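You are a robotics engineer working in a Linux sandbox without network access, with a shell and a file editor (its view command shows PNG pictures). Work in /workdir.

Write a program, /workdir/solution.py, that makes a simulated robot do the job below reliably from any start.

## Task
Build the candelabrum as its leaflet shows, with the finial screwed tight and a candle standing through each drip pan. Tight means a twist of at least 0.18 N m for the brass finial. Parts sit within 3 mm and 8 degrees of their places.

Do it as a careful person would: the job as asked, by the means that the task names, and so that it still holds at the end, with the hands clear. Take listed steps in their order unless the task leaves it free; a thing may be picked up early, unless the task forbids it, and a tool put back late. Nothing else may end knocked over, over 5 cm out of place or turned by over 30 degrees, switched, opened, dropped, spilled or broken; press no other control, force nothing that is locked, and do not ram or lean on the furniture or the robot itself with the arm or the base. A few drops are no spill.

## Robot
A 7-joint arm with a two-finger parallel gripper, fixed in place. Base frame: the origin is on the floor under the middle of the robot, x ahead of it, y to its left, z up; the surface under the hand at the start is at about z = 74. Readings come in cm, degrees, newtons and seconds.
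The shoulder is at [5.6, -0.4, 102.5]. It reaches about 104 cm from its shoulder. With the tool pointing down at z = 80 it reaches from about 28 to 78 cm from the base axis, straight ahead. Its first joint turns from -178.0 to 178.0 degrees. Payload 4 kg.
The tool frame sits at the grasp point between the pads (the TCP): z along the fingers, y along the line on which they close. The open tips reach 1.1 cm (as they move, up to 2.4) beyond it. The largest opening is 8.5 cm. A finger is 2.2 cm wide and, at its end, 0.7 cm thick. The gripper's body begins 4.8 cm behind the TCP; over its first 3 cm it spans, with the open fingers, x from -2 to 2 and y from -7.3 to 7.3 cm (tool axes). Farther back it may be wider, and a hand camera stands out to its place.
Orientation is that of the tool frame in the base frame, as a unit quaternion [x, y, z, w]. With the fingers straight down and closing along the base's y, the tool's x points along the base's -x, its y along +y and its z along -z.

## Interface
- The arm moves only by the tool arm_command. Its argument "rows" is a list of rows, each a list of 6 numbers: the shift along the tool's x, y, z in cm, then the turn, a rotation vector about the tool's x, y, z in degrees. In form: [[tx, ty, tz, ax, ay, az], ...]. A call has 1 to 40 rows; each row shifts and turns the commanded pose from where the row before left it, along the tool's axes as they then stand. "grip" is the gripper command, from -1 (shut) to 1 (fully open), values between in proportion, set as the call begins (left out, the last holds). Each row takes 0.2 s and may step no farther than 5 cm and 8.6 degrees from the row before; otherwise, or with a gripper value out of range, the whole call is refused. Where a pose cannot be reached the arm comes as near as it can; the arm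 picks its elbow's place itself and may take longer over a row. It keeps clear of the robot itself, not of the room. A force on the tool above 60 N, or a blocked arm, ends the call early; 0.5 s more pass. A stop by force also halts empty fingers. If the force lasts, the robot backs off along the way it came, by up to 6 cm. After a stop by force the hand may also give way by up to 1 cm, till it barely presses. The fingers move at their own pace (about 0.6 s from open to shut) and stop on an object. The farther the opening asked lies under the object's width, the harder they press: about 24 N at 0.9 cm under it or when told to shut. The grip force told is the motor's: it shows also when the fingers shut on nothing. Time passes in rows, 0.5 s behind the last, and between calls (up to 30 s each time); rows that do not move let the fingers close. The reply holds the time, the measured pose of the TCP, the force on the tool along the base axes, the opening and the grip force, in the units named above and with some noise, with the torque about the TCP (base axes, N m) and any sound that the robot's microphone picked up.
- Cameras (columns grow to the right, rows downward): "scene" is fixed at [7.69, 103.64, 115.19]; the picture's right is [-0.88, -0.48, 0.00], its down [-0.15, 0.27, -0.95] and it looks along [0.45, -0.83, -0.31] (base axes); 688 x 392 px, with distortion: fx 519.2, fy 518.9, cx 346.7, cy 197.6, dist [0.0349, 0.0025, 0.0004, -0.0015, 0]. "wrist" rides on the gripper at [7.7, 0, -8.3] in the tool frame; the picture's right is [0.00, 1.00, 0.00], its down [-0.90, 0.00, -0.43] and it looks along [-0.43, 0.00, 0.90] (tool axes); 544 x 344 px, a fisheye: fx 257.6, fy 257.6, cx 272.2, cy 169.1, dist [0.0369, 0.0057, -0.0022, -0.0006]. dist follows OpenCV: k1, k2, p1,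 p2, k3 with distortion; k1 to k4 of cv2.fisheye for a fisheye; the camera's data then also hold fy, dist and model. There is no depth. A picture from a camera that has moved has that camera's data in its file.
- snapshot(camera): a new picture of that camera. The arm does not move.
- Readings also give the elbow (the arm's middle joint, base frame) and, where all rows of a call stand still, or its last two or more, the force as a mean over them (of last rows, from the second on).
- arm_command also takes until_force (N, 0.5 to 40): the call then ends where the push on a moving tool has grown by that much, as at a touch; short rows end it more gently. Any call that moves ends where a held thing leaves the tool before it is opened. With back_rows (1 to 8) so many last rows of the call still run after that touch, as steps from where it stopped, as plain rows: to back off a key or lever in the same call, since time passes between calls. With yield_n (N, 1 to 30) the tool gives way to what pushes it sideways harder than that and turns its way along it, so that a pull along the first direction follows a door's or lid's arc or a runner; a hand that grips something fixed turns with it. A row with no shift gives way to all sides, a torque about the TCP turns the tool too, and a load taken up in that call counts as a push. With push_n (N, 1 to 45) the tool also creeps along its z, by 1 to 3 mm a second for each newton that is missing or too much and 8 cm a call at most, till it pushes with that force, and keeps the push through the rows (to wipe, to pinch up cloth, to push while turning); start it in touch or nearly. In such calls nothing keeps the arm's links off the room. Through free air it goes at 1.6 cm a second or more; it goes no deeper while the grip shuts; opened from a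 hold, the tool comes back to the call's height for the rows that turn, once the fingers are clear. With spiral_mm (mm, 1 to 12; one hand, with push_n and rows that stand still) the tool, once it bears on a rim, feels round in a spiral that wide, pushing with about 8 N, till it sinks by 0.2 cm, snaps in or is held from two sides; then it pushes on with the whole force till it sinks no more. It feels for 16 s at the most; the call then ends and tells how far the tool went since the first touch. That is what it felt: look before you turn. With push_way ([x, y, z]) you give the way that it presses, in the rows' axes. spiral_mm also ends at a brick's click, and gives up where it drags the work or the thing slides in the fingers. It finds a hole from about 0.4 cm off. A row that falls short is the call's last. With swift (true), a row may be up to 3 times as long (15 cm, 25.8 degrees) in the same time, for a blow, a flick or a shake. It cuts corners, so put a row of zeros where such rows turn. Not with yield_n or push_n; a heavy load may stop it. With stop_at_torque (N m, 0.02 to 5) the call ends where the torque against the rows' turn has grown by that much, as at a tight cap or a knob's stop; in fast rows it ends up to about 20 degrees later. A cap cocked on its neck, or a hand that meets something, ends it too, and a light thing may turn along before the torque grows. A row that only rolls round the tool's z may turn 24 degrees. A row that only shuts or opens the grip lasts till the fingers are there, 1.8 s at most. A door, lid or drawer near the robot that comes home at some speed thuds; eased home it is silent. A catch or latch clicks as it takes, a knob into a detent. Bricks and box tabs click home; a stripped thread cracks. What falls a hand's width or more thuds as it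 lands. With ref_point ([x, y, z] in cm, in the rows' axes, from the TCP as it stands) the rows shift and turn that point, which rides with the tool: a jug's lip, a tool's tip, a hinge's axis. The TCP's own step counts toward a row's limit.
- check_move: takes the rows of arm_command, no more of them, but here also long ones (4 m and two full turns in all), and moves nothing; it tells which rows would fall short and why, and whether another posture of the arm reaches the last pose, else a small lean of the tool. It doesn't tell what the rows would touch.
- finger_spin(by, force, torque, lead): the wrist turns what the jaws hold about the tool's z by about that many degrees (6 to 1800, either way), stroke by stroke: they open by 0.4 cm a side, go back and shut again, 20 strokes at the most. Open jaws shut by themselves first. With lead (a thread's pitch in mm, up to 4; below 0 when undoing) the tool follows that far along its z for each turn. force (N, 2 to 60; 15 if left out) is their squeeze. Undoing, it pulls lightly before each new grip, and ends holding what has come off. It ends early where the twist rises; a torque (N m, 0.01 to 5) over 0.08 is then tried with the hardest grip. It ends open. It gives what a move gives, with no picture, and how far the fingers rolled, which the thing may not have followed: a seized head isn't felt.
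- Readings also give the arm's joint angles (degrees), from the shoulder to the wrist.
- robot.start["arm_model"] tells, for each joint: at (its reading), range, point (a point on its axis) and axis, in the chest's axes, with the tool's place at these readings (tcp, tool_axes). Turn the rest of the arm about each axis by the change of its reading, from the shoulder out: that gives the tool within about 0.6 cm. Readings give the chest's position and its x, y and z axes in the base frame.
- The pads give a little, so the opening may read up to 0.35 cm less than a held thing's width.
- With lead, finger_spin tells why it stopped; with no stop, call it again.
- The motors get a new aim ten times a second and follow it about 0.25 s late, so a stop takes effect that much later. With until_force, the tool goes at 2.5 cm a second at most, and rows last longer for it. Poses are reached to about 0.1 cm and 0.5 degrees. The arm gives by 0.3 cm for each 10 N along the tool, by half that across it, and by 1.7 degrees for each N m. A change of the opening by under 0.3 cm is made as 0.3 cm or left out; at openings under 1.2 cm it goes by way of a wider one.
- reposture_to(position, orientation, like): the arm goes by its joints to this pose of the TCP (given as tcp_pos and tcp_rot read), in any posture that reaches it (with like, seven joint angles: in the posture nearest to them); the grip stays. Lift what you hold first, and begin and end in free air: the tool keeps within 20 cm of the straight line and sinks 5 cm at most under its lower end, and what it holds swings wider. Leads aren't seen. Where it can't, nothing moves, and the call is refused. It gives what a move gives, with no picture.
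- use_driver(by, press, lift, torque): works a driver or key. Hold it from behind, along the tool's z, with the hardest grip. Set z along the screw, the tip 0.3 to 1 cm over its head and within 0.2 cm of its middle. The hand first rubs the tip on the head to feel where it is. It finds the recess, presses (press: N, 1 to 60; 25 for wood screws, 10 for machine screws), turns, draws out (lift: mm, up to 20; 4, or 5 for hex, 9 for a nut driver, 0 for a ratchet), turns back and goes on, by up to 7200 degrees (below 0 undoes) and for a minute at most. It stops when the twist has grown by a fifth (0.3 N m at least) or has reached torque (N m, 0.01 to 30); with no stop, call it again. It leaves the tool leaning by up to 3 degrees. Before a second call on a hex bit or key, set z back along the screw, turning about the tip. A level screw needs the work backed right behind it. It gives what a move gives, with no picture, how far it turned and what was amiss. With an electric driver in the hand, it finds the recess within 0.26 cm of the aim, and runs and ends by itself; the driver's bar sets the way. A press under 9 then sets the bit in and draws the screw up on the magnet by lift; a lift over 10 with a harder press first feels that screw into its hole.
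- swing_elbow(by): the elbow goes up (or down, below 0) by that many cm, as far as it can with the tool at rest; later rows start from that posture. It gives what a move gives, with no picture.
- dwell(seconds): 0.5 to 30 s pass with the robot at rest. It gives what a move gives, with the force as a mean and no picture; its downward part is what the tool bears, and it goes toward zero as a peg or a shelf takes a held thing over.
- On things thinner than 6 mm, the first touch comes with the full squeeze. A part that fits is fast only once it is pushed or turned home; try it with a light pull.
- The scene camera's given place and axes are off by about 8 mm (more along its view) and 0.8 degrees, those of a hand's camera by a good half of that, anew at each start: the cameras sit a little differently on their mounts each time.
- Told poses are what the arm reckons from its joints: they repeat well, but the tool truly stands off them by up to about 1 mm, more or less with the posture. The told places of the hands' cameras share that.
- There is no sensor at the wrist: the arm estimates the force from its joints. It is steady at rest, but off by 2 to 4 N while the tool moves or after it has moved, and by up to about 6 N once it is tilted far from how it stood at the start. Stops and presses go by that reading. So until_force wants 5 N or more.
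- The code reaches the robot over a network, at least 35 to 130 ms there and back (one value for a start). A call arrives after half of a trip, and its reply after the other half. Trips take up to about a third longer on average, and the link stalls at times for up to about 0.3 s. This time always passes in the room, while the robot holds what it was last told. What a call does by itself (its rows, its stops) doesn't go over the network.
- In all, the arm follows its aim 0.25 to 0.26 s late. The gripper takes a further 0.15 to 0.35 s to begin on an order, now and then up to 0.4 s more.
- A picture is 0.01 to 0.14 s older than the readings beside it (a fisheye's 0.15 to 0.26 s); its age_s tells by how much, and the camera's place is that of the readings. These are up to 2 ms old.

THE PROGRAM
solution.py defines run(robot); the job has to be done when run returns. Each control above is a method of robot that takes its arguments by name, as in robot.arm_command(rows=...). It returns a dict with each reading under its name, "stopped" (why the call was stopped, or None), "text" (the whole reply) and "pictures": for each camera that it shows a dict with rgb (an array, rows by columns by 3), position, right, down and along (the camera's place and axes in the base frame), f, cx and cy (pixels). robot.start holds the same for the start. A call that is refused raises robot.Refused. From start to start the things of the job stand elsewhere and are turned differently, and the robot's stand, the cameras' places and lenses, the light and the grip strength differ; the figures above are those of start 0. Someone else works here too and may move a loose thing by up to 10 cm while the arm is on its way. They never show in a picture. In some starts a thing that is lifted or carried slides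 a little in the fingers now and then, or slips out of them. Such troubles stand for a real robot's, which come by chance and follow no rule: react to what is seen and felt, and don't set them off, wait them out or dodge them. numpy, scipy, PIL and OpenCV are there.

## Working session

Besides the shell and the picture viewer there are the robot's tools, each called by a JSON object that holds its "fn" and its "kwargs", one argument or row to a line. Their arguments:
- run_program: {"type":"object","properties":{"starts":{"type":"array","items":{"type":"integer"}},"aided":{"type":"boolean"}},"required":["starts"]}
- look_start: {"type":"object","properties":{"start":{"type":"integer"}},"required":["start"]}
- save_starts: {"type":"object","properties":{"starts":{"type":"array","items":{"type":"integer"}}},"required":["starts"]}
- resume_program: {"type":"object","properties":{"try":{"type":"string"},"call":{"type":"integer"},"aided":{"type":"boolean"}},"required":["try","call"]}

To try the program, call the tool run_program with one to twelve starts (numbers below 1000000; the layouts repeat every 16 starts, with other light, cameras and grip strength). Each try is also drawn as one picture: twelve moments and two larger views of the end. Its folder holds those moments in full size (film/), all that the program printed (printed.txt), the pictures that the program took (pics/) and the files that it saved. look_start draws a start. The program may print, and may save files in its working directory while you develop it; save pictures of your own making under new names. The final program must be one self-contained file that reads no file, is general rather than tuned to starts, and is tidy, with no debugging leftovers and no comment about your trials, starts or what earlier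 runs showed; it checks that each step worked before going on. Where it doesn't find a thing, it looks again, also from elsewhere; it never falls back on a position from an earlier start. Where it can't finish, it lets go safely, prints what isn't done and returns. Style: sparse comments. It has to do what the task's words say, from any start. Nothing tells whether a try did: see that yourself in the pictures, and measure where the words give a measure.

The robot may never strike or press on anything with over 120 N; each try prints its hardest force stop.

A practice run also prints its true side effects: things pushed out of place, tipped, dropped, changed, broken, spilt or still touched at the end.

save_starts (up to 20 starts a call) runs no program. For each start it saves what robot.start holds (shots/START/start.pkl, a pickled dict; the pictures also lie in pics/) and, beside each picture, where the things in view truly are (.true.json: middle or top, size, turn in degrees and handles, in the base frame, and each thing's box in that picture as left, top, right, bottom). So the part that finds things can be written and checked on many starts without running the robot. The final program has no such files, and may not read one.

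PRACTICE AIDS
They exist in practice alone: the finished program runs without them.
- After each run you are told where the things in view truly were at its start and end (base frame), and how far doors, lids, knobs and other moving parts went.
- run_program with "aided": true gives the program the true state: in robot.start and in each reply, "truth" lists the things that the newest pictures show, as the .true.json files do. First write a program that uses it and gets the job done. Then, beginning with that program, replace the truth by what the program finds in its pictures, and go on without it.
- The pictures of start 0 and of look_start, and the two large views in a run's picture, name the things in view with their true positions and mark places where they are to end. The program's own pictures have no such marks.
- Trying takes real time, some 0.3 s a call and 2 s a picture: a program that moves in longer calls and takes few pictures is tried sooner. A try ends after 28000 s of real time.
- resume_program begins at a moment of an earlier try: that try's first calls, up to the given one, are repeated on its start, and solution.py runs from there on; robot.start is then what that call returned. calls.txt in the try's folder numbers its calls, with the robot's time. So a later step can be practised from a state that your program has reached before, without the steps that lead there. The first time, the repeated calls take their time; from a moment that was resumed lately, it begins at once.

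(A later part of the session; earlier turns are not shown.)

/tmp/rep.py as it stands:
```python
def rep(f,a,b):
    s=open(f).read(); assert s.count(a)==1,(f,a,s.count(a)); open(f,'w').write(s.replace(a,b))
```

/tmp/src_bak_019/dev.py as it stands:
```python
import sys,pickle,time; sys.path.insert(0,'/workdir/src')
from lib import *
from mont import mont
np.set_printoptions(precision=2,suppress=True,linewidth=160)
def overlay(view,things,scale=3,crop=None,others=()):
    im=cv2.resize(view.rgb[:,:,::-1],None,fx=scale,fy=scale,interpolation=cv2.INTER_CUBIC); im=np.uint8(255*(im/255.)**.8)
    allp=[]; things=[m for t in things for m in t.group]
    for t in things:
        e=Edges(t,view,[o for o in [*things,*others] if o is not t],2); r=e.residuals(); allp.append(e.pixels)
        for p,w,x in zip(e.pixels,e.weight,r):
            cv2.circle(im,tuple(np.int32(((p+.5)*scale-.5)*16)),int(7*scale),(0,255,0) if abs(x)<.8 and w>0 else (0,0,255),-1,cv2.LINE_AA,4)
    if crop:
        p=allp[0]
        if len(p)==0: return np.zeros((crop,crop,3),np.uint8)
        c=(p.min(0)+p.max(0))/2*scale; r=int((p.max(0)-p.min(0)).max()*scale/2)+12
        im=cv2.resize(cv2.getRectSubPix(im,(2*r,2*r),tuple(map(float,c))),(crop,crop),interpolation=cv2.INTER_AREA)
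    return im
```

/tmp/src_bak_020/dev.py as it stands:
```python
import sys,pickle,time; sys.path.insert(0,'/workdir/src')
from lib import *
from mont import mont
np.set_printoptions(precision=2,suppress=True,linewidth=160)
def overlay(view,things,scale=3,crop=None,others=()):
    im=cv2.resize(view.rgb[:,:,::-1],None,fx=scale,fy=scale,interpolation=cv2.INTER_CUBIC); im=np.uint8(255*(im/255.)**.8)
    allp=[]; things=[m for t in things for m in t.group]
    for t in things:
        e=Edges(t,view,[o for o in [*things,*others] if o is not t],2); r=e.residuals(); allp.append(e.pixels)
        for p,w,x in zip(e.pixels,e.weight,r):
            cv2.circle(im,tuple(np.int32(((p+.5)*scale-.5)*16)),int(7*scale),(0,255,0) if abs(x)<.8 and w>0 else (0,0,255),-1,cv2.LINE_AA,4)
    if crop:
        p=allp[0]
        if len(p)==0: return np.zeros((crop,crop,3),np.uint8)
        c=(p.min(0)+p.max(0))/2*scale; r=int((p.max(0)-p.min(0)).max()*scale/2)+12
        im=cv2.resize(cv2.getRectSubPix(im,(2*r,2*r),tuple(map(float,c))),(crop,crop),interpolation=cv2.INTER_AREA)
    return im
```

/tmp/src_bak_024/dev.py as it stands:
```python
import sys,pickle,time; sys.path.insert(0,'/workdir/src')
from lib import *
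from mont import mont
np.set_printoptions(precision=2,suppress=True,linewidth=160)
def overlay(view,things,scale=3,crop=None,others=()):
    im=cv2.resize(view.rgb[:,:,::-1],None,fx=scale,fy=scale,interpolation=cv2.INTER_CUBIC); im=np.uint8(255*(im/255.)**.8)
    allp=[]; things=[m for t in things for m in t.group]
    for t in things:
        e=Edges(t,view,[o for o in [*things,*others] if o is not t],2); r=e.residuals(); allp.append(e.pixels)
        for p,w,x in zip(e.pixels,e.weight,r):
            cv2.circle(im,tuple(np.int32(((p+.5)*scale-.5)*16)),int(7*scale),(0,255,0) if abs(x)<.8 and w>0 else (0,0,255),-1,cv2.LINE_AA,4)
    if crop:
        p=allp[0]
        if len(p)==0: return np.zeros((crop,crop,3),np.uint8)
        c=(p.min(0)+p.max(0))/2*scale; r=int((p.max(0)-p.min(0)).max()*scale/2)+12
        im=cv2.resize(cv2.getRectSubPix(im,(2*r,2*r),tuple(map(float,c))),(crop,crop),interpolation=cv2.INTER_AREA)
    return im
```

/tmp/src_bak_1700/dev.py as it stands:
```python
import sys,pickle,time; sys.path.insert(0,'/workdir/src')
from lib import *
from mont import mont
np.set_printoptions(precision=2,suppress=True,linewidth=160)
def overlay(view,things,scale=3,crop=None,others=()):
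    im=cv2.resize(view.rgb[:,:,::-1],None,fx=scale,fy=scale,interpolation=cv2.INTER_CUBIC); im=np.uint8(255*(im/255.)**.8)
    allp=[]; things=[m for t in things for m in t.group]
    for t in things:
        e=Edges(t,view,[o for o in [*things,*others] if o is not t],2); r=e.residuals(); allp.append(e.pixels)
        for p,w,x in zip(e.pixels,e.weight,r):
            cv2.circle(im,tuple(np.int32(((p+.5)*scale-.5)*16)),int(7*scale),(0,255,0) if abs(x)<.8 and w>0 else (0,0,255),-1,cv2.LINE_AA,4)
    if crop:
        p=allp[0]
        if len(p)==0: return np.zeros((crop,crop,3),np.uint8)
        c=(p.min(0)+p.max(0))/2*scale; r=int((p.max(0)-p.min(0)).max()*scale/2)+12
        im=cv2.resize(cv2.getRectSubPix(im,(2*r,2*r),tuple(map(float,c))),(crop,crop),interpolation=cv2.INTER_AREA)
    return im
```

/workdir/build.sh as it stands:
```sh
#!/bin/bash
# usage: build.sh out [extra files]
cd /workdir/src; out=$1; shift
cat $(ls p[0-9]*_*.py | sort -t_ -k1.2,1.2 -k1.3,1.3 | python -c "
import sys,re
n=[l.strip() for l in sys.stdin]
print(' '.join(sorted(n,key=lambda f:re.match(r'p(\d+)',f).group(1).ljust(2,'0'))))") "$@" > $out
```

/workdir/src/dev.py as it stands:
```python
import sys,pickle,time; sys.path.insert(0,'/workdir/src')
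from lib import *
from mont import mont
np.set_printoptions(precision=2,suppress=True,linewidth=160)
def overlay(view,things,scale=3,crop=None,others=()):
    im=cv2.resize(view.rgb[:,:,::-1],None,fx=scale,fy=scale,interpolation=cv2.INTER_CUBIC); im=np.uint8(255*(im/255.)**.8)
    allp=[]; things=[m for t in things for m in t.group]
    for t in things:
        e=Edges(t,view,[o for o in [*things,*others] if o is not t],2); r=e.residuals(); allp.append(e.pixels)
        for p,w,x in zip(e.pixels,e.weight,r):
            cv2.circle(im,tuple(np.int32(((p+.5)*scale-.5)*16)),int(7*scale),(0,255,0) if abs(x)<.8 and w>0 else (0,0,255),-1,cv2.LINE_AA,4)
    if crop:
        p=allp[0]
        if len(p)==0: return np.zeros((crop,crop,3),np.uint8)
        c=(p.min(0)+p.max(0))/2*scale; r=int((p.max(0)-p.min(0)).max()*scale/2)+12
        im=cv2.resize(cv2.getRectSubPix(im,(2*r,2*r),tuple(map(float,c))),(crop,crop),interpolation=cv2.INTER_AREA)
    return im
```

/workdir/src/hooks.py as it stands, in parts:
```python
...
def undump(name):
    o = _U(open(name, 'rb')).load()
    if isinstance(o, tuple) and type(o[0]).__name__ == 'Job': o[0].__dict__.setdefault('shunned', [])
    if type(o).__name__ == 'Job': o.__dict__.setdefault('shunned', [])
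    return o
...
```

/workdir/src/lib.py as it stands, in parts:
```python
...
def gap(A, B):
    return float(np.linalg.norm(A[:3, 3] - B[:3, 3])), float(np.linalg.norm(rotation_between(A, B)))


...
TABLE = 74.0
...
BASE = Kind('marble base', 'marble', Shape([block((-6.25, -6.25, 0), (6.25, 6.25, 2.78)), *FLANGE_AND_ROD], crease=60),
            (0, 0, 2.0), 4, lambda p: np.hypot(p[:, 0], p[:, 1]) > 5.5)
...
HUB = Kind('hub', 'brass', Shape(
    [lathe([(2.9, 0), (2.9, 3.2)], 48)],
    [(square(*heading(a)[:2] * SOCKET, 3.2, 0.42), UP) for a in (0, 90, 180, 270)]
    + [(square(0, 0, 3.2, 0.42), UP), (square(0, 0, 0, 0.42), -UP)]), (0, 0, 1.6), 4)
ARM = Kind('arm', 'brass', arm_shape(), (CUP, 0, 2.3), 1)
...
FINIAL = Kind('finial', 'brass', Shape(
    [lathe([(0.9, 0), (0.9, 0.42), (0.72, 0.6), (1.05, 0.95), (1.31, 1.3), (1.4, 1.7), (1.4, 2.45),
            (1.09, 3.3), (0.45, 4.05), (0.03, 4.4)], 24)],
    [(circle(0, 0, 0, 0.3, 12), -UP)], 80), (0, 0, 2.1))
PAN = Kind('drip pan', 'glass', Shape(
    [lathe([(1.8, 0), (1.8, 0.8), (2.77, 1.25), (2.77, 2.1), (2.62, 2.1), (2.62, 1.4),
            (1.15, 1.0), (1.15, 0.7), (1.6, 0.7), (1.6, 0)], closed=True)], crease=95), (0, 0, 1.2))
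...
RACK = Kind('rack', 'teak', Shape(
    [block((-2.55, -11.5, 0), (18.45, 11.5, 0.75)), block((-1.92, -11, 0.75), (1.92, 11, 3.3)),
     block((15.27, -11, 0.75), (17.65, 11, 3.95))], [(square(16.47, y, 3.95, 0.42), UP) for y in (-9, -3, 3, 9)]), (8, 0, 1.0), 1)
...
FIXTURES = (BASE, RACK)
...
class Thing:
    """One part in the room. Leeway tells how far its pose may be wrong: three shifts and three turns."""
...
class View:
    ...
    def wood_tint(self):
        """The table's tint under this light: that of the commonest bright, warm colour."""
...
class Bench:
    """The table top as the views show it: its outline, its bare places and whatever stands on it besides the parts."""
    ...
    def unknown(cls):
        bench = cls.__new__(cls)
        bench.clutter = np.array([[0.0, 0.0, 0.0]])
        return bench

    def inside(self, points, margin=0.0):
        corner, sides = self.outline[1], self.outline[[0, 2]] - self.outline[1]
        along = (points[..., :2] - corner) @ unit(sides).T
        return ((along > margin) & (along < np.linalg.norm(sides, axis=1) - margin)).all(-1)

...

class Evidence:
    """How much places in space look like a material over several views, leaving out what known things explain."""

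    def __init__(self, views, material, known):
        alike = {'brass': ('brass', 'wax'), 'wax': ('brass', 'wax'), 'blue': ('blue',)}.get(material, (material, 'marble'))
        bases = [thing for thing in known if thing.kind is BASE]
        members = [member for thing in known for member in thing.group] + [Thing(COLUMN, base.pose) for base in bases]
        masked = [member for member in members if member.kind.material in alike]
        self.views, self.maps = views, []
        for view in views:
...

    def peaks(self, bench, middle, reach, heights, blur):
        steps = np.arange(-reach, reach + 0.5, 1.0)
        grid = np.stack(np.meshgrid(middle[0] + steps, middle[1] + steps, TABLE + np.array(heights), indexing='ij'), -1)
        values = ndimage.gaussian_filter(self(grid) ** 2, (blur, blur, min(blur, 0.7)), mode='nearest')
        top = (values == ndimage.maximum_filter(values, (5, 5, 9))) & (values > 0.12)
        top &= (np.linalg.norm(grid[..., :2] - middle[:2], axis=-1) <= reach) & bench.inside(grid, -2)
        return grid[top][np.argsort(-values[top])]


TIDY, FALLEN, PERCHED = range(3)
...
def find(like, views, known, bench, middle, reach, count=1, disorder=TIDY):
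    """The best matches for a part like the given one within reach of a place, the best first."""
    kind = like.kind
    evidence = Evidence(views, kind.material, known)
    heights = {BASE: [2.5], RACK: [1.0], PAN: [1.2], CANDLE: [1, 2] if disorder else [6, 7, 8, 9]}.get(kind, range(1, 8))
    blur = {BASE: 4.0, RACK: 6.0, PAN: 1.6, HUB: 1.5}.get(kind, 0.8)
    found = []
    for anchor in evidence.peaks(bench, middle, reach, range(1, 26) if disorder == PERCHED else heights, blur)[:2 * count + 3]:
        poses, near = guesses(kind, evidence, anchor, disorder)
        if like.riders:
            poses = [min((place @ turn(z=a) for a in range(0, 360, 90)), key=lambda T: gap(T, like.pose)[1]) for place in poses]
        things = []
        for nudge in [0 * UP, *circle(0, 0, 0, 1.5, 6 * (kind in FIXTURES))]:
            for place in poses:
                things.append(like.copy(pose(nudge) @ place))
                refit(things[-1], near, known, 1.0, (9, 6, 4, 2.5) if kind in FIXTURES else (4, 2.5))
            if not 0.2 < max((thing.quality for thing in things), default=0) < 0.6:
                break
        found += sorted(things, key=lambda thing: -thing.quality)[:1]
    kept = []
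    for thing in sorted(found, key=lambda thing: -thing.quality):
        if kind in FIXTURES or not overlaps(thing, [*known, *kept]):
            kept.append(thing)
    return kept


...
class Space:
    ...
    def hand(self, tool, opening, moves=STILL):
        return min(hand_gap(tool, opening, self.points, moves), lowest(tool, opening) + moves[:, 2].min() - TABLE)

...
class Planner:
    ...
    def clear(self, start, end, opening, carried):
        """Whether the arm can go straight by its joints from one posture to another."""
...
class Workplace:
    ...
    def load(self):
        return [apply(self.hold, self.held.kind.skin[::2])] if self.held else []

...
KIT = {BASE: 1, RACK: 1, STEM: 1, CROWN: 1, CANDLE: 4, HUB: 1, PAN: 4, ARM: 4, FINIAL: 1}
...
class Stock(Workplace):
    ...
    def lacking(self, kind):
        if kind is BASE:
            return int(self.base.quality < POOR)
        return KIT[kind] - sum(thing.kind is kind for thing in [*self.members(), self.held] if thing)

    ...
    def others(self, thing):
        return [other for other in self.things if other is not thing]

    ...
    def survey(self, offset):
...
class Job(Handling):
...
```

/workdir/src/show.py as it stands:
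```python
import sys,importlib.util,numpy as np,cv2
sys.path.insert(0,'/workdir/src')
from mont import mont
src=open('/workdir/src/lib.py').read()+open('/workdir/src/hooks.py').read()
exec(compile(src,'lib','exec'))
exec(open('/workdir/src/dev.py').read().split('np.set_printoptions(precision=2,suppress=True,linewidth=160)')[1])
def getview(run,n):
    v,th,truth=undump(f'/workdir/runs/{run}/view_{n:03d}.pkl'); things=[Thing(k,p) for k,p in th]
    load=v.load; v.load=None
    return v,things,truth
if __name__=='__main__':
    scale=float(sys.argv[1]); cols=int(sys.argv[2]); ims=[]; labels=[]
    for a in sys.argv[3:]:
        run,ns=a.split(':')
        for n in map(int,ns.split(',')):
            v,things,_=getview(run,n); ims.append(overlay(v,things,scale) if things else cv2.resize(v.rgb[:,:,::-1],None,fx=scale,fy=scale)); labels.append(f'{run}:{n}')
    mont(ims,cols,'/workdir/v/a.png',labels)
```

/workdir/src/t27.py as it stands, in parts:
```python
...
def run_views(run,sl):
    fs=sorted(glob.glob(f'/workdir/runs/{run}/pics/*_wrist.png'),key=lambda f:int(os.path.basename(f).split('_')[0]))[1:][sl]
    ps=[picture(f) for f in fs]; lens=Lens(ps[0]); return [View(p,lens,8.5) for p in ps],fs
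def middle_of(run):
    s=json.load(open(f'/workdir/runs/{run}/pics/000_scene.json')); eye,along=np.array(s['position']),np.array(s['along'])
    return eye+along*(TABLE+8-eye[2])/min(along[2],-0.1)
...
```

```bash
cd /workdir/src; python - <<'EOF'
import json
for s in (5,69,0,64):
    t=json.load(open(f'/workdir/shots/{s}/pics/000_scene.true.json'))
    print(s,type(t),str(t)[:420])
EOF
cat > t28.py <<'EOF'
from t27 import *
def truth(run):
    s=int(run.split('start')[1]); out={}
    for cam in ('scene','wrist'):
        t=json.load(open(f'/workdir/shots/{s%16}/pics/000_{cam}.true.json'))
        for x in (t if isinstance(t,list) else t['things']):
            out[(x['name'],tuple(x['middle']))]=1
    return [(n,np.array(m)) for n,m in out]
RUNS=[r for r in sorted(os.listdir('/workdir/runs')) if r[:3] in('014','015','019','020','021','025','026','027')]
def sweep(run,gain=(1,1,1)):
    views,fs=run_views(run,slice(0,10))
    for v in views: v.rgb=np.uint8(np.clip(v.rgb*np.array(gain),0,255)); v.wood=v.wood_tint()
    wood=np.median([v.wood for v in views],axis=0)
    for v in views: v.wood=wood
    mid=middle_of(run); return views,mid,Bench(views,mid)
if __name__=='__main__':
  for run in RUNS:
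    views,mid,bench=sweep(run); b=next(m for n,m in truth(run) if 'base' in n)
    ev=Evidence(views,'marble',[]); steps=np.arange(-50,50.5,1.0)
    grid=np.stack(np.meshgrid(mid[0]+steps,mid[1]+steps,[TABLE+2.5],indexing='ij'),-1)[:,:,0]; L=ev(grid)**2
    G=lambda s:ndimage.gaussian_filter(L,s,mode='nearest')
    r=np.hypot(*np.mgrid[-12:13,-12:13]); m=lambda k:ndimage.convolve(L,k/k.sum(),mode='nearest')
    out=[]
    for name,V in (('old',G(4)),('dog',2*G(4)-G(2)-0.7*G(8)),('ring',m((r>4.4)&(r<6.4))-0.5*m(r<3.5)-0.5*m((r>9)&(r<11)))):
        top=(V==ndimage.maximum_filter(V,5))&bench.inside(grid,-2); P,v=grid[top],V[top]; d=np.linalg.norm((P-b)[:,:2],axis=1); own=d<4
        out.append('%s %.2f/%.2f d%.1f'%(name,v[own].max(initial=0),v[~own].max(initial=0),d[own][v[own].argmax()] if own.any() else 9))
    print(run,' | '.join(out),flush=True)
EOF
python t28.py
```

```text
5 <class 'dict'> {'time_s': 0.0, 'things': [{'name': 'marble base', 'centre': [65.4, -23.6, 83.7], 'size': [12.5, 12.5, 19.4], 'yaw': 168.0, 'tilt': 0, 'foot_top_z': [74.0, 93.4], 'box': [304, 128, 374, 219]}, {'name': 'blue glass stem', 'centre': [34.7, -35.7, 77.3], 'size': [5.0, 5.0, 6.6], 'yaw': 56.0, 'tilt': 0, 'foot_top_z': [74.0, 80.6], 'box': [260, 233, 289, 273]}, {'name': 'brass arm hub', 'centre': [28.4, -62.3, 75.6], 'siz
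69 <class 'dict'> {'time_s': 0.0, 'things': [{'name': 'marble base', 'centre': [65.4, -23.6, 83.7], 'size': [12.5, 12.5, 19.4], 'yaw': 168.0, 'tilt': 0, 'foot_top_z': [74.0, 93.4], 'box': [318, 132, 388, 227]}, {'name': 'blue glass stem', 'centre': [34.7, -35.7, 77.3], 'size': [5.0, 5.0, 6.6], 'yaw': 56.0, 'tilt': 0, 'foot_top_z': [74.0, 80.6], 'box': [230, 230, 260, 272]}, {'name': 'brass arm hub', 'centre': [28.4, -62.3, 75.6], 'siz
0 <class 'dict'> {'time_s': 0.0, 'things': [{'name': 'marble base', 'centre': [55.5, 16.6, 83.7], 'size': [12.5, 12.5, 19.4], 'yaw': -90.0, 'tilt': 0, 'foot_top_z': [74.0, 93.4], 'box': [306, 149, 388, 258]}, {'name': 'blue glass stem', 'centre': [63.1, -18.8, 77.3], 'size': [5.0, 5.0, 6.6], 'yaw': 125.0, 'tilt': 0, 'foot_top_z': [74.0, 80.6], 'box': [377, 168, 396, 194]}, {'name': 'brass arm hub', 'centre': [62.3, 2.8, 75.6], 'size'
64 <class 'dict'> {'time_s': 0.0, 'things': [{'name': 'marble base', 'centre': [55.5, 16.6, 83.7], 'size': [12.5, 12.5, 19.4], 'yaw': -90.0, 'tilt': 0, 'foot_top_z': [74.0, 93.4], 'box': [290, 154, 380, 268]}, {'name': 'blue glass stem', 'centre': [63.1, -18.8, 77.3], 'size': [5.0, 5.0, 6.6], 'yaw': 125.0, 'tilt': 0, 'foot_top_z': [74.0, 80.6], 'box': [511, 253, 545, 300]}, {'name': 'brass arm hub', 'centre': [62.3, 2.8, 75.6], 'size'Traceback (most recent call last):
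  File "/workdir/src/t28.py", line 18, in <module>
    views,mid,bench=sweep(run); b=next(m for n,m in truth(run) if 'base' in n)
                                                    ~~~~~^^^^^
  File "/workdir/src/t28.py", line 7, in truth
    out[(x['name'],tuple(x['middle']))]=1
                         ~^^^^^^^^^^
KeyError: 'middle'
```

```bash
cd /workdir/src; sed -i "s/x\['middle'\]/x['centre']/" t28.py; time python t28.py
```

```text
014_start1 old 0.32/0.60 d2.6 | dog 0.39/0.25 d0.5 | ring 0.74/0.20 d0.5
014_start14 old 0.37/0.58 d2.9 | dog 0.45/0.25 d0.8 | ring 0.88/0.28 d0.8
014_start2 old 0.33/0.54 d1.9 | dog 0.35/0.28 d0.9 | ring 0.67/0.24 d0.9
014_start3 old 0.35/0.61 d2.8 | dog 0.40/0.29 d0.8 | ring 0.79/0.21 d0.8
014_start4 old 0.35/0.57 d2.6 | dog 0.44/0.27 d0.6 | ring 0.84/0.26 d0.6
014_start5 old 0.35/0.54 d2.9 | dog 0.37/0.27 d0.6 | ring 0.71/0.32 d0.6
014_start7 old 0.36/0.65 d2.3 | dog 0.44/0.26 d0.7 | ring 0.88/0.25 d0.7
014_start8 old 0.34/0.63 d2.0 | dog 0.41/0.25 d0.9 | ring 0.80/0.17 d0.9
015_start1 old 0.32/0.60 d2.6 | dog 0.39/0.25 d0.5 | ring 0.74/0.20 d0.5
015_start14 old 0.37/0.57 d2.9 | dog 0.45/0.25 d0.8 | ring 0.88/0.28 d0.8
015_start2 old 0.33/0.54 d1.9 | dog 0.35/0.28 d0.9 | ring 0.68/0.24 d0.9
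015_start3 old 0.35/0.61 d2.8 | dog 0.40/0.29 d0.8 | ring 0.79/0.21 d0.8
015_start4 old 0.36/0.57 d2.6 | dog 0.44/0.27 d0.6 | ring 0.84/0.25 d0.6
015_start5 old 0.00/0.55 d9.0 | dog 0.36/0.27 d0.6 | ring 0.70/0.33 d0.6
015_start7 old 0.36/0.65 d2.3 | dog 0.44/0.26 d0.7 | ring 0.88/0.25 d0.7
015_start8 old 0.33/0.63 d2.0 | dog 0.41/0.25 d0.9 | ring 0.79/0.18 d0.9
019_start16 old 0.35/0.58 d2.5 | dog 0.41/0.27 d0.3 | ring 0.80/0.33 d0.3
019_start22 old 0.34/0.60 d3.0 | dog 0.40/0.27 d0.6 | ring 0.73/0.24 d0.6
019_start25 old 0.35/0.63 d3.2 | dog 0.39/0.26 d0.4 | ring 0.74/0.20 d0.4
019_start26 old 0.35/0.53 d2.1 | dog 0.42/0.24 d0.4 | ring 0.80/0.17 d0.4
019_start27 old 0.37/0.55 d2.4 | dog 0.44/0.24 d0.6 | ring 0.86/0.21 d0.6
019_start28 old 0.34/0.61 d1.8 | dog 0.41/0.29 d0.5 | ring 0.84/0.19 d0.5
019_start29 old 0.35/0.60 d3.1 | dog 0.41/0.23 d0.5 | ring 0.81/0.21 d0.5
019_start31 old 0.34/0.55 d1.3 | dog 0.43/0.25 d0.4 | ring 0.87/0.28 d0.4
020_start17 old 0.35/0.55 d2.5 | dog 0.42/0.24 d1.2 | ring 0.79/0.19 d0.5
020_start18 old 0.36/0.58 d2.3 | dog 0.42/0.28 d0.2 | ring 0.84/0.22 d0.2
020_start19 old 0.36/0.66 d3.5 | dog 0.40/0.28 d0.2 | ring 0.81/0.24 d0.2
020_start20 old 0.35/0.58 d1.9 | dog 0.43/0.26 d0.3 | ring 0.82/0.26 d0.3
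020_start21 old 0.00/0.49 d9.0 | dog 0.40/0.25 d0.9 | ring 0.82/0.29 d0.9
020_start24 old 0.35/0.66 d2.1 | dog 0.42/0.25 d0.9 | ring 0.81/0.18 d0.9
020_start41 old 0.35/0.61 d2.4 | dog 0.42/0.24 d0.5 | ring 0.79/0.19 d1.2
020_start44 old 0.36/0.60 d2.0 | dog 0.43/0.29 d0.4 | ring 0.83/0.21 d0.4
021_start23 old 0.37/0.54 d2.7 | dog 0.44/0.23 d0.5 | ring 0.88/0.26 d0.5
021_start30 old 0.36/0.59 d2.8 | dog 0.43/0.25 d0.6 | ring 0.83/0.28 d0.6
021_start32 old 0.33/0.63 d3.1 | dog 0.38/0.27 d0.5 | ring 0.72/0.34 d0.5
021_start38 old 0.37/0.60 d2.6 | dog 0.45/0.27 d0.6 | ring 0.85/0.27 d0.6
021_start42 old 0.31/0.65 d1.2 | dog 0.38/0.26 d0.4 | ring 0.75/0.18 d0.4
021_start43 old 0.36/0.60 d1.8 | dog 0.43/0.25 d0.5 | ring 0.86/0.21 d0.5
021_start45 old 0.32/0.59 d2.4 | dog 0.40/0.24 d0.5 | ring 0.75/0.20 d0.5
021_start47 old 0.34/0.66 d2.9 | dog 0.42/0.32 d0.8 | ring 0.83/0.29 d0.8
025_start48 old 0.34/0.57 d3.1 | dog 0.40/0.26 d0.3 | ring 0.77/0.33 d0.3
025_start49 old 0.36/0.60 d2.7 | dog 0.44/0.24 d0.3 | ring 0.85/0.19 d0.3
025_start50 old 0.37/0.59 d2.5 | dog 0.42/0.26 d0.6 | ring 0.85/0.27 d1.2
025_start51 old 0.36/0.59 d1.9 | dog 0.43/0.30 d0.5 | ring 0.89/0.24 d0.5
025_start52 old 0.35/0.62 d2.7 | dog 0.43/0.28 d0.7 | ring 0.84/0.24 d0.7
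025_start53 old 0.00/0.49 d9.0 | dog 0.42/0.23 d0.4 | ring 0.82/0.29 d0.6
025_start54 old 0.38/0.58 d2.8 | dog 0.46/0.24 d0.8 | ring 0.87/0.24 d0.8
025_start55 old 0.35/0.49 d2.3 | dog 0.40/0.22 d0.7 | ring 0.77/0.23 d0.7
026_start56 old 0.36/0.66 d2.0 | dog 0.42/0.27 d1.0 | ring 0.78/0.19 d1.0
026_start57 old 0.37/0.61 d1.9 | dog 0.44/0.25 d1.0 | ring 0.86/0.19 d1.0
026_start58 old 0.33/0.56 d1.7 | dog 0.41/0.24 d0.5 | ring 0.81/0.18 d0.5
026_start59 old 0.36/0.64 d2.6 | dog 0.43/0.27 d0.3 | ring 0.89/0.22 d0.3
026_start60 old 0.35/0.53 d2.3 | dog 0.42/0.22 d0.4 | ring 0.83/0.22 d0.4
026_start61 old 0.33/0.62 d2.3 | dog 0.41/0.25 d0.7 | ring 0.78/0.20 d0.7
026_start62 old 0.35/0.57 d2.2 | dog 0.43/0.24 d0.2 | ring 0.83/0.22 d0.2
026_start63 old 0.36/0.62 d2.1 | dog 0.45/0.29 d0.5 | ring 0.88/0.29 d0.5
027_start64 old 0.36/0.68 d2.2 | dog 0.44/0.31 d0.7 | ring 0.86/0.33 d0.7
027_start65 old 0.31/0.65 d1.6 | dog 0.36/0.27 d1.0 | ring 0.69/0.20 d1.0
027_start66 old 0.34/0.64 d2.3 | dog 0.38/0.29 d0.1 | ring 0.77/0.25 d0.1
027_start67 old 0.37/0.63 d2.3 | dog 0.43/0.31 d0.2 | ring 0.87/0.23 d0.2
027_start68 old 0.36/0.59 d3.4 | dog 0.45/0.29 d1.2 | ring 0.84/0.25 d1.2
027_start69 old 0.00/0.60 d9.0 | dog 0.41/0.29 d0.3 | ring 0.81/0.30 d0.3
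027_start70 old 0.35/0.64 d1.4 | dog 0.44/0.27 d0.8 | ring 0.83/0.25 d0.8
027_start71 old 0.34/0.60 d1.7 | dog 0.41/0.25 d1.4 | ring 0.79/0.23 d1.4
real	1m9.423s
user	1m6.649s
sys	0m0.514s
```

```bash
cd /workdir/src; cp -r /workdir/src /tmp/src_bak_027; python - <<'EOF'
import sys; sys.path.insert(0,'/tmp')
from rep import rep
f='/workdir/src/p35_find.py'
rep(f,'''class Evidence:
''','''def band(inner, outer):
    radius = np.hypot(*np.mgrid[-11:12, -11:12])[..., None]
    within = (radius >= inner) & (radius < outer)
    return within / within.sum()


def gathered(kind, likeness):
    """Sums up a material's likeness over a part's extent."""
    if kind is BASE:
        # The marble shows as a ring round the flange, which tells it from the pale leaflet.
        return ndimage.convolve(likeness, band(4.4, 6.4) - (band(0, 3.5) + band(9, 11)) / 2, mode='nearest')
    blur = {RACK: 6.0, PAN: 1.6, HUB: 1.5}.get(kind, 0.8)
    return ndimage.gaussian_filter(likeness, (blur, blur, min(blur, 0.7)), mode='nearest')


class Evidence:
''')
rep(f,'''    def peaks(self, bench, middle, reach, heights, blur):''','''    def peaks(self, kind, bench, middle, reach, heights):''')
rep(f,'''        values = ndimage.gaussian_filter(self(grid) ** 2, (blur, blur, min(blur, 0.7)), mode='nearest')
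''','''        values = gathered(kind, self(grid) ** 2)
''')
rep(f,'''    blur = {BASE: 4.0, RACK: 6.0, PAN: 1.6, HUB: 1.5}.get(kind, 0.8)
    found = []
    for anchor in evidence.peaks(bench, middle, reach, range(1, 26) if disorder == PERCHED else heights, blur)[:2 * count + 3]:''','''    found = []
    for anchor in evidence.peaks(kind, bench, middle, reach, range(1, 26) if disorder == PERCHED else heights)[:2 * count + 3]:''')
EOF
../build.sh lib.py; cat > t29.py <<'EOF'
import sys,glob,re,time; sys.path.insert(0,'/workdir/src'); args=sys.argv[1:]; sys.argv=['x']
from show import *
for run in args:
    d='/workdir/runs/'+run
    st=sorted(int(re.findall(r'state_(\d+)',f)[0]) for f in glob.glob(d+'/state_*.pkl'))
    job,_=undump(f'{d}/state_{st[-1]}.pkl')
    n=len(glob.glob(d+'/view_*.pkl')); views=[getview(run,k)[0] for k in range(n-2,n+1)]
    base=job.base; out=[]
    for vs in (views,views[:1],views[1:2]):
        ev=Evidence(vs,'marble',job.others(base)); mid=base.centre+[6,-5,0]; steps=np.arange(-30,30.5,1.0)
        grid=np.stack(np.meshgrid(mid[0]+steps,mid[1]+steps,[TABLE+2.5],indexing='ij'),-1); V=gathered(BASE,ev(grid)**2)
        top=(V==ndimage.maximum_filter(V,5)); P,v=grid[top],V[top]; dd=np.linalg.norm((P-base.centre)[:,:2],axis=1); own=dd<3
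        out.append('%.2f/%.2f'%(v[own].max(initial=0),v[~own].max(initial=0)))
    f=find(base,views,job.others(base),job.bench,mid,30)
    print(run,len(base.riders),out,[('%.2f'%t.quality,'%.2f'%gap(t.pose,base.pose)[0]) for t in f[:2]],flush=True)
EOF
python t29.py 025_start48 025_start49 025_start51 025_start52 025_start53 025_start54 025_start55 026_start5{6,7,8,9} 026_start6{0,1,2,3} 021_start{23,30,32,38,43,45,47}
```

```text
025_start48 15 ['0.55/0.25', '0.49/0.26', '0.51/0.22'] [('0.71', '0.09'), ('0.70', '0.06')]
025_start49 15 ['0.58/0.19', '0.48/0.25', '0.55/0.21'] [('0.66', '0.04'), ('0.66', '0.04')]
025_start51 15 ['0.54/0.29', '0.48/0.27', '0.52/0.29'] [('0.67', '0.07'), ('0.10', '19.34')]
025_start52 15 ['0.57/0.21', '0.48/0.25', '0.51/0.24'] [('0.74', '0.04'), ('0.16', '37.95')]
025_start53 15 ['0.58/0.22', '0.47/0.22', '0.52/0.25'] [('0.68', '0.06'), ('0.12', '13.41')]
025_start54 15 ['0.58/0.23', '0.49/0.22', '0.50/0.20'] [('0.66', '0.04'), ('0.14', '28.15')]
025_start55 15 ['0.58/0.24', '0.49/0.19', '0.55/0.24'] [('0.73', '0.04'), ('0.73', '0.04')]
026_start56 15 ['0.49/0.25', '0.45/0.22', '0.52/0.21'] [('0.74', '0.03'), ('0.15', '0.04')]
026_start57 15 ['0.49/0.24', '0.43/0.24', '0.54/0.26'] [('0.67', '0.04'), ('0.66', '0.05')]
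026_start58 15 ['0.58/0.22', '0.47/0.23', '0.54/0.20'] [('0.73', '0.04'), ('0.12', '30.40')]
026_start59 15 ['0.57/0.25', '0.52/0.23', '0.50/0.28'] [('0.73', '0.04'), ('0.13', '22.07')]
026_start60 15 ['0.48/0.24', '0.35/0.21', '0.51/0.33'] [('0.71', '0.04'), ('0.09', '28.27')]
026_start61 15 ['0.58/0.19', '0.49/0.16', '0.51/0.21'] [('0.71', '0.09'), ('0.71', '0.09')]
026_start62 15 ['0.57/0.21', '0.48/0.22', '0.52/0.22'] [('0.70', '0.04'), ('0.70', '0.02')]
026_start63 15 ['0.55/0.23', '0.49/0.25', '0.46/0.24'] [('0.69', '0.06'), ('0.10', '32.02')]
021_start23 15 ['0.60/0.24', '0.49/0.21', '0.54/0.26'] [('0.67', '0.06'), ('0.67', '0.06')]
021_start30 15 ['0.57/0.20', '0.46/0.21', '0.53/0.21'] [('0.71', '0.06'), ('0.71', '0.07')]
021_start32 15 ['0.56/0.26', '0.47/0.26', '0.49/0.21'] [('0.64', '0.06'), ('0.09', '1.40')]
021_start38 15 ['0.57/0.28', '0.50/0.25', '0.50/0.22'] [('0.65', '0.04'), ('0.65', '0.04')]
021_start43 15 ['0.58/0.24', '0.51/0.22', '0.51/0.26'] [('0.69', '0.07'), ('0.12', '20.83')]
021_start45 15 ['0.56/0.19', '0.43/0.17', '0.54/0.22'] [('0.72', '0.02'), ('0.72', '0.02')]
021_start47 15 ['0.57/0.22', '0.49/0.23', '0.51/0.23'] [('0.63', '0.11'), ('0.07', '32.35')]
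```

```bash
cd /workdir/src; cat > t30.py <<'EOF'
import sys; args=sys.argv[1:]
from t28 import *
import lib, types
def job_for(run,gain=(1,1,1),gamma=1.0,sat=1.0):
    views,fs=run_views(run,slice(0,13))
    for v in views:
        x=v.rgb/255.; g=x.mean(2,keepdims=True); x=np.clip(g+(x-g)*sat,0,1)**gamma
        v.rgb=np.uint8(np.clip(255*x*np.array(gain),0,255)); v.wood=v.wood_tint()
    job=Job.__new__(Job); job.hand=types.SimpleNamespace(wood=None,lens=views[0].lens); job.bench=Bench.unknown(); job.base=Thing(BASE)
    job.view=job.held=None; job.things=[]; job.middle=middle_of(run)
    def close(p):
        for v in views[10:]: v.wood=job.hand.wood
        return views[10:]
    job.sweep=lambda o:views[:10]; job.views_of=close
    return job
LOG=[]; orig=Evidence.peaks
def spy(self,kind,*a):
    p=orig(self,kind,*a); LOG.append((kind,p)); return p
Evidence.peaks=spy
def audit(run,**kw):
    job=job_for(run,**kw); LOG.clear()
    try: job.survey(0)
    except Trouble as t: print(run,'TROUBLE',t,flush=True); return job
    out=[]
    for kind in KIT:
        ts=[t for t in job.things if t.kind is kind]; ranks=[]
        for t in ts:
            rr=[int(np.argmax(d<(8 if kind in FIXTURES else 2.5))) for k,p in LOG if k is kind for d in [np.linalg.norm((p-t.centre)[:,:2],axis=1)] if (d<(8 if kind in FIXTURES else 2.5)).any()]
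            ranks.append(min(rr,default=99))
        out.append('%s %s r%d'%(kind.name[:4],'%.2f'%min(t.quality for t in ts) if ts else '----',max(ranks,default=-1))+('!%d'%job.lacking(kind) if job.lacking(kind) else ''))
    T=truth(run); far=[t.kind.name for t in job.things if t.kind not in (RACK,FINIAL,ARM) and min(np.linalg.norm((t.centre-m)[:2]) for n,m in T)>0.6]
    print(run[4:],' '.join(out),far or '',flush=True); return job
if __name__=='__main__':
    kw=eval('dict(%s)'%args[0]); part=int(args[1])
    for run in (args[2:] or [r for r in RUNS if r[:3]>='019'])[part::2]: audit(run,**kw)
EOF
(python t30.py "" 0 > /tmp/a0.txt 2>&1 &) ; time python t30.py "" 1 > /tmp/a1.txt 2>&1; sleep 15; sort /tmp/a0.txt /tmp/a1.txt
```

```text
Still running in the background as job /tmp/bash_jobs.1000/61c41ecc1515 (pid 11495).
```

```bash
sleep 20; sort /tmp/a0.txt /tmp/a1.txt | sed 's/start//; s/marb/B/; s/cand/ca/; s/drip/pan/; s/crow/cr/; s/stem/st/; s/fini/fi/; s/ r0//g'
```

```text
020_17 TROUBLE the Ble base was not found
025_53 TROUBLE the Ble base was not found
16 B 0.82 rack 0.77 st 0.84 cr 0.73 ca 0.75 r4 hub 0.91 pan 0.63 r3 arm 0.72 r5 fi 0.73 r1 
18 B 0.78 rack 0.79 st 0.84 cr 0.72 ca 0.78 r8 hub ---- r-1!1 pan 0.62 r6 arm 0.70 r8 fi 0.79 r3 
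19 B 0.85 rack 0.71 st 0.77 cr 0.65 ca 0.74 r4 hub 0.88 pan 0.63 r3 arm 0.63 r9 fi 0.77 r1 ['marble base']
20 B 0.90 rack 0.77 st 0.85 r1 cr 0.72 ca 0.79 r8 hub 0.88 pan 0.60 r3 arm 0.69 r10 fi ---- r-1!1 
21 B 0.76 rack 0.79 st 0.79 cr 0.72 ca 0.79 r4 hub 0.88 pan 0.62 r10!1 arm 0.72 r4!1 fi 0.70 
22 B 0.83 rack 0.75 r1 st 0.78 r1 cr 0.71 ca 0.79 r6 hub 0.84 r1 pan 0.56 r7 arm 0.63 r6 fi 0.73 r3 
23 B 0.80 rack 0.71 r1 st 0.76 cr 0.63 ca 0.70 r7 hub 0.84 pan 0.65 r6 arm 0.62 r5 fi 0.73 
24 B 0.78 rack 0.80 r1 st 0.81 r1 cr 0.72 ca 0.79 r7 hub 0.93 pan 0.62 r10 arm 0.65 r4 fi 0.75 r1 
25 B 0.81 rack 0.77 st 0.84 cr 0.70 ca 0.80 r3 hub 0.89 pan 0.57 r6 arm 0.67 r4 fi 0.80 r2 
26 B 0.76 rack 0.79 r1 st 0.81 r1 cr 0.68 ca 0.72 r7 hub 0.85 r1 pan 0.62 r5 arm 0.70 r6 fi 0.76 r4 
27 B 0.79 rack 0.77 st 0.80 r1 cr 0.66 ca 0.77 r3 hub 0.87 pan 0.61 r6 arm 0.67 r4 fi 0.79 
28 B 0.62 rack 0.78 st 0.83 cr 0.73 ca 0.81 r3 hub 0.90 pan 0.63 r7 arm 0.66 r5 fi 0.79 
29 B 0.89 rack 0.71 st 0.80 cr 0.71 ca 0.74 r3 hub 0.87 pan 0.61 r3 arm 0.65 r3 fi 0.75 r2 
30 B 0.78 rack 0.76 r1 st 0.85 cr 0.75 ca 0.78 r3 hub 0.91 pan 0.60 r3 arm 0.70 r3 fi 0.79 
31 B 0.77 rack 0.79 st 0.86 r1 cr 0.70 ca 0.79 r5 hub 0.90 pan 0.62 r6 arm 0.73 r5 fi 0.76 r1 
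32 B 0.83 rack 0.75 st 0.84 cr 0.70 ca 0.76 r3 hub 0.89 pan 0.56 r5 arm 0.73 r5 fi 0.75 r1 
38 B 0.81 rack 0.71 r1 st 0.77 r1 cr 0.68 ca 0.76 r6 hub 0.81 r1 pan 0.64 r7 arm 0.58 r8 fi 0.71 r2 
41 B 0.82 rack 0.75 st 0.82 cr 0.69 ca 0.77 r4 hub 0.88 r1 pan 0.63 r7 arm 0.68 r4 fi 0.77 
42 B 0.75 rack 0.73 r1 st 0.83 r1 cr 0.70 ca 0.77 r4 hub 0.81 pan 0.61 r5 arm 0.75 r5 fi 0.74 r1 
43 B 0.82 rack 0.76 st 0.78 r1 cr 0.68 ca 0.78 r4 hub 0.89 pan 0.61 r3 arm 0.70 r6 fi 0.79 r2 
44 B 0.79 rack 0.73 st 0.81 cr 0.67 ca 0.81 r3 hub 0.88 pan 0.64 r6 arm 0.63 r5 fi 0.75 
45 B 0.89 rack 0.77 st 0.85 cr 0.73 ca 0.68 r4 hub 0.85 pan 0.61 r7 arm 0.69 r4 fi 0.82 
47 B 0.79 rack 0.77 st 0.78 r1 cr 0.60 ca 0.69 r5 hub 0.81 r2 pan 0.62 r3 arm 0.63 r8 fi ---- r-1!1 
48 B 0.83 rack 0.77 st 0.84 cr 0.78 ca 0.79 r8 hub 0.91 pan 0.60 r6 arm 0.77 r4 fi 0.75 
49 B 0.81 rack 0.83 st 0.84 cr 0.73 ca 0.80 r6 hub 0.92 pan 0.62 r7 arm 0.70 r4 fi 0.77 r1 
50 B 0.80 rack 0.77 st 0.81 cr 0.68 ca 0.75 r8 hub 0.89 r2 pan 0.59 r4 arm 0.65 r7 fi 0.76 r2 
51 B 0.79 rack 0.74 r1 st 0.83 cr 0.72 ca 0.79 r6 hub 0.90 pan 0.61 r4 arm 0.63 r4 fi 0.77 r1 
52 B 0.88 rack 0.79 st 0.85 r1 cr 0.74 ca 0.78 r6 hub 0.90 pan 0.62 r3 arm 0.72 r5 fi 0.77 
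54 B 0.84 rack 0.74 st 0.79 r1 cr 0.71 ca 0.79 r5 hub 0.84 pan 0.62 r7 arm 0.63 r6 fi 0.77 r1 
55 B 0.82 rack 0.77 st 0.83 cr 0.69 ca 0.72 r4 hub 0.90 pan 0.62 r5 arm 0.68 r4 fi 0.74 
56 B 0.81 rack 0.79 r1 st 0.81 r1 cr 0.75 ca 0.82 r9 hub 0.91 r1 pan 0.65 r6 arm 0.67 r6 fi 0.81 r2 
57 B 0.78 rack 0.75 st 0.80 cr 0.65 ca 0.79 r5 hub 0.89 pan 0.61 r5 arm 0.65 r3 fi 0.77 r1 
58 B 0.80 rack 0.74 r1 st 0.78 r1 cr 0.73 ca 0.75 r4 hub 0.87 pan 0.65 r5 arm 0.69 r3 fi 0.76 
59 B 0.81 rack 0.82 st 0.84 r1 cr 0.71 ca 0.76 r6 hub 0.91 pan 0.64 r7 arm 0.68 r5 fi 0.79 r1 
60 B 0.77 rack 0.76 st 0.83 cr 0.74 ca 0.78 r4 hub 0.91 r1 pan 0.66 r3 arm 0.68 r6 fi 0.74 
61 B 0.89 rack 0.75 st 0.80 cr 0.71 ca 0.77 r4 hub 0.85 pan 0.61 r7 arm 0.67 r3 fi 0.78 
62 B 0.81 rack 0.76 r1 st 0.80 r1 cr 0.70 ca 0.74 r3 hub 0.88 pan 0.58 r4 arm 0.66 r4 fi 0.80 
63 B 0.80 rack 0.74 st 0.81 r1 cr 0.67 ca 0.70 r8 hub 0.87 pan 0.61 r5 arm 0.69 r4 fi 0.81 r1 
64 B 0.84 rack 0.75 st 0.82 cr 0.73 ca 0.78 r3 hub 0.91 pan 0.61 r4 arm 0.74 r4 fi 0.74 
65 B 0.82 rack 0.82 r1 st 0.85 cr 0.72 ca 0.82 r4 hub 0.93 pan 0.63 r7 arm 0.72 r3 fi 0.80 
66 B 0.83 rack 0.79 st 0.85 cr 0.74 ca 0.76 r10 hub 0.91 r1 pan 0.57 r7 arm 0.70 r8 fi 0.78 r3 
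67 B 0.78 rack 0.73 st 0.80 r1 cr 0.73 ca 0.77 r6 hub 0.88 pan 0.61 r3 arm 0.67 r4 fi 0.76 
68 B 0.90 rack 0.71 st 0.80 r1 cr 0.64 ca 0.79 r4 hub 0.84 pan 0.60 r3 arm 0.63 r7 fi 0.77 r3 
69 B 0.77 rack 0.83 st 0.83 r1 cr 0.71 ca 0.75 r5 hub 0.85 pan 0.64 r6 arm 0.77 r4 fi 0.71 
70 B 0.82 rack 0.70 r1 st 0.80 r1 cr 0.71 ca 0.78 r5 hub 0.89 pan 0.59 r7 arm 0.63 r4 fi 0.78 
71 B 0.83 rack 0.76 st 0.81 cr 0.71 ca 0.69 r6 hub 0.92 pan 0.63 r7 arm 0.56 r4 fi 0.77 
```

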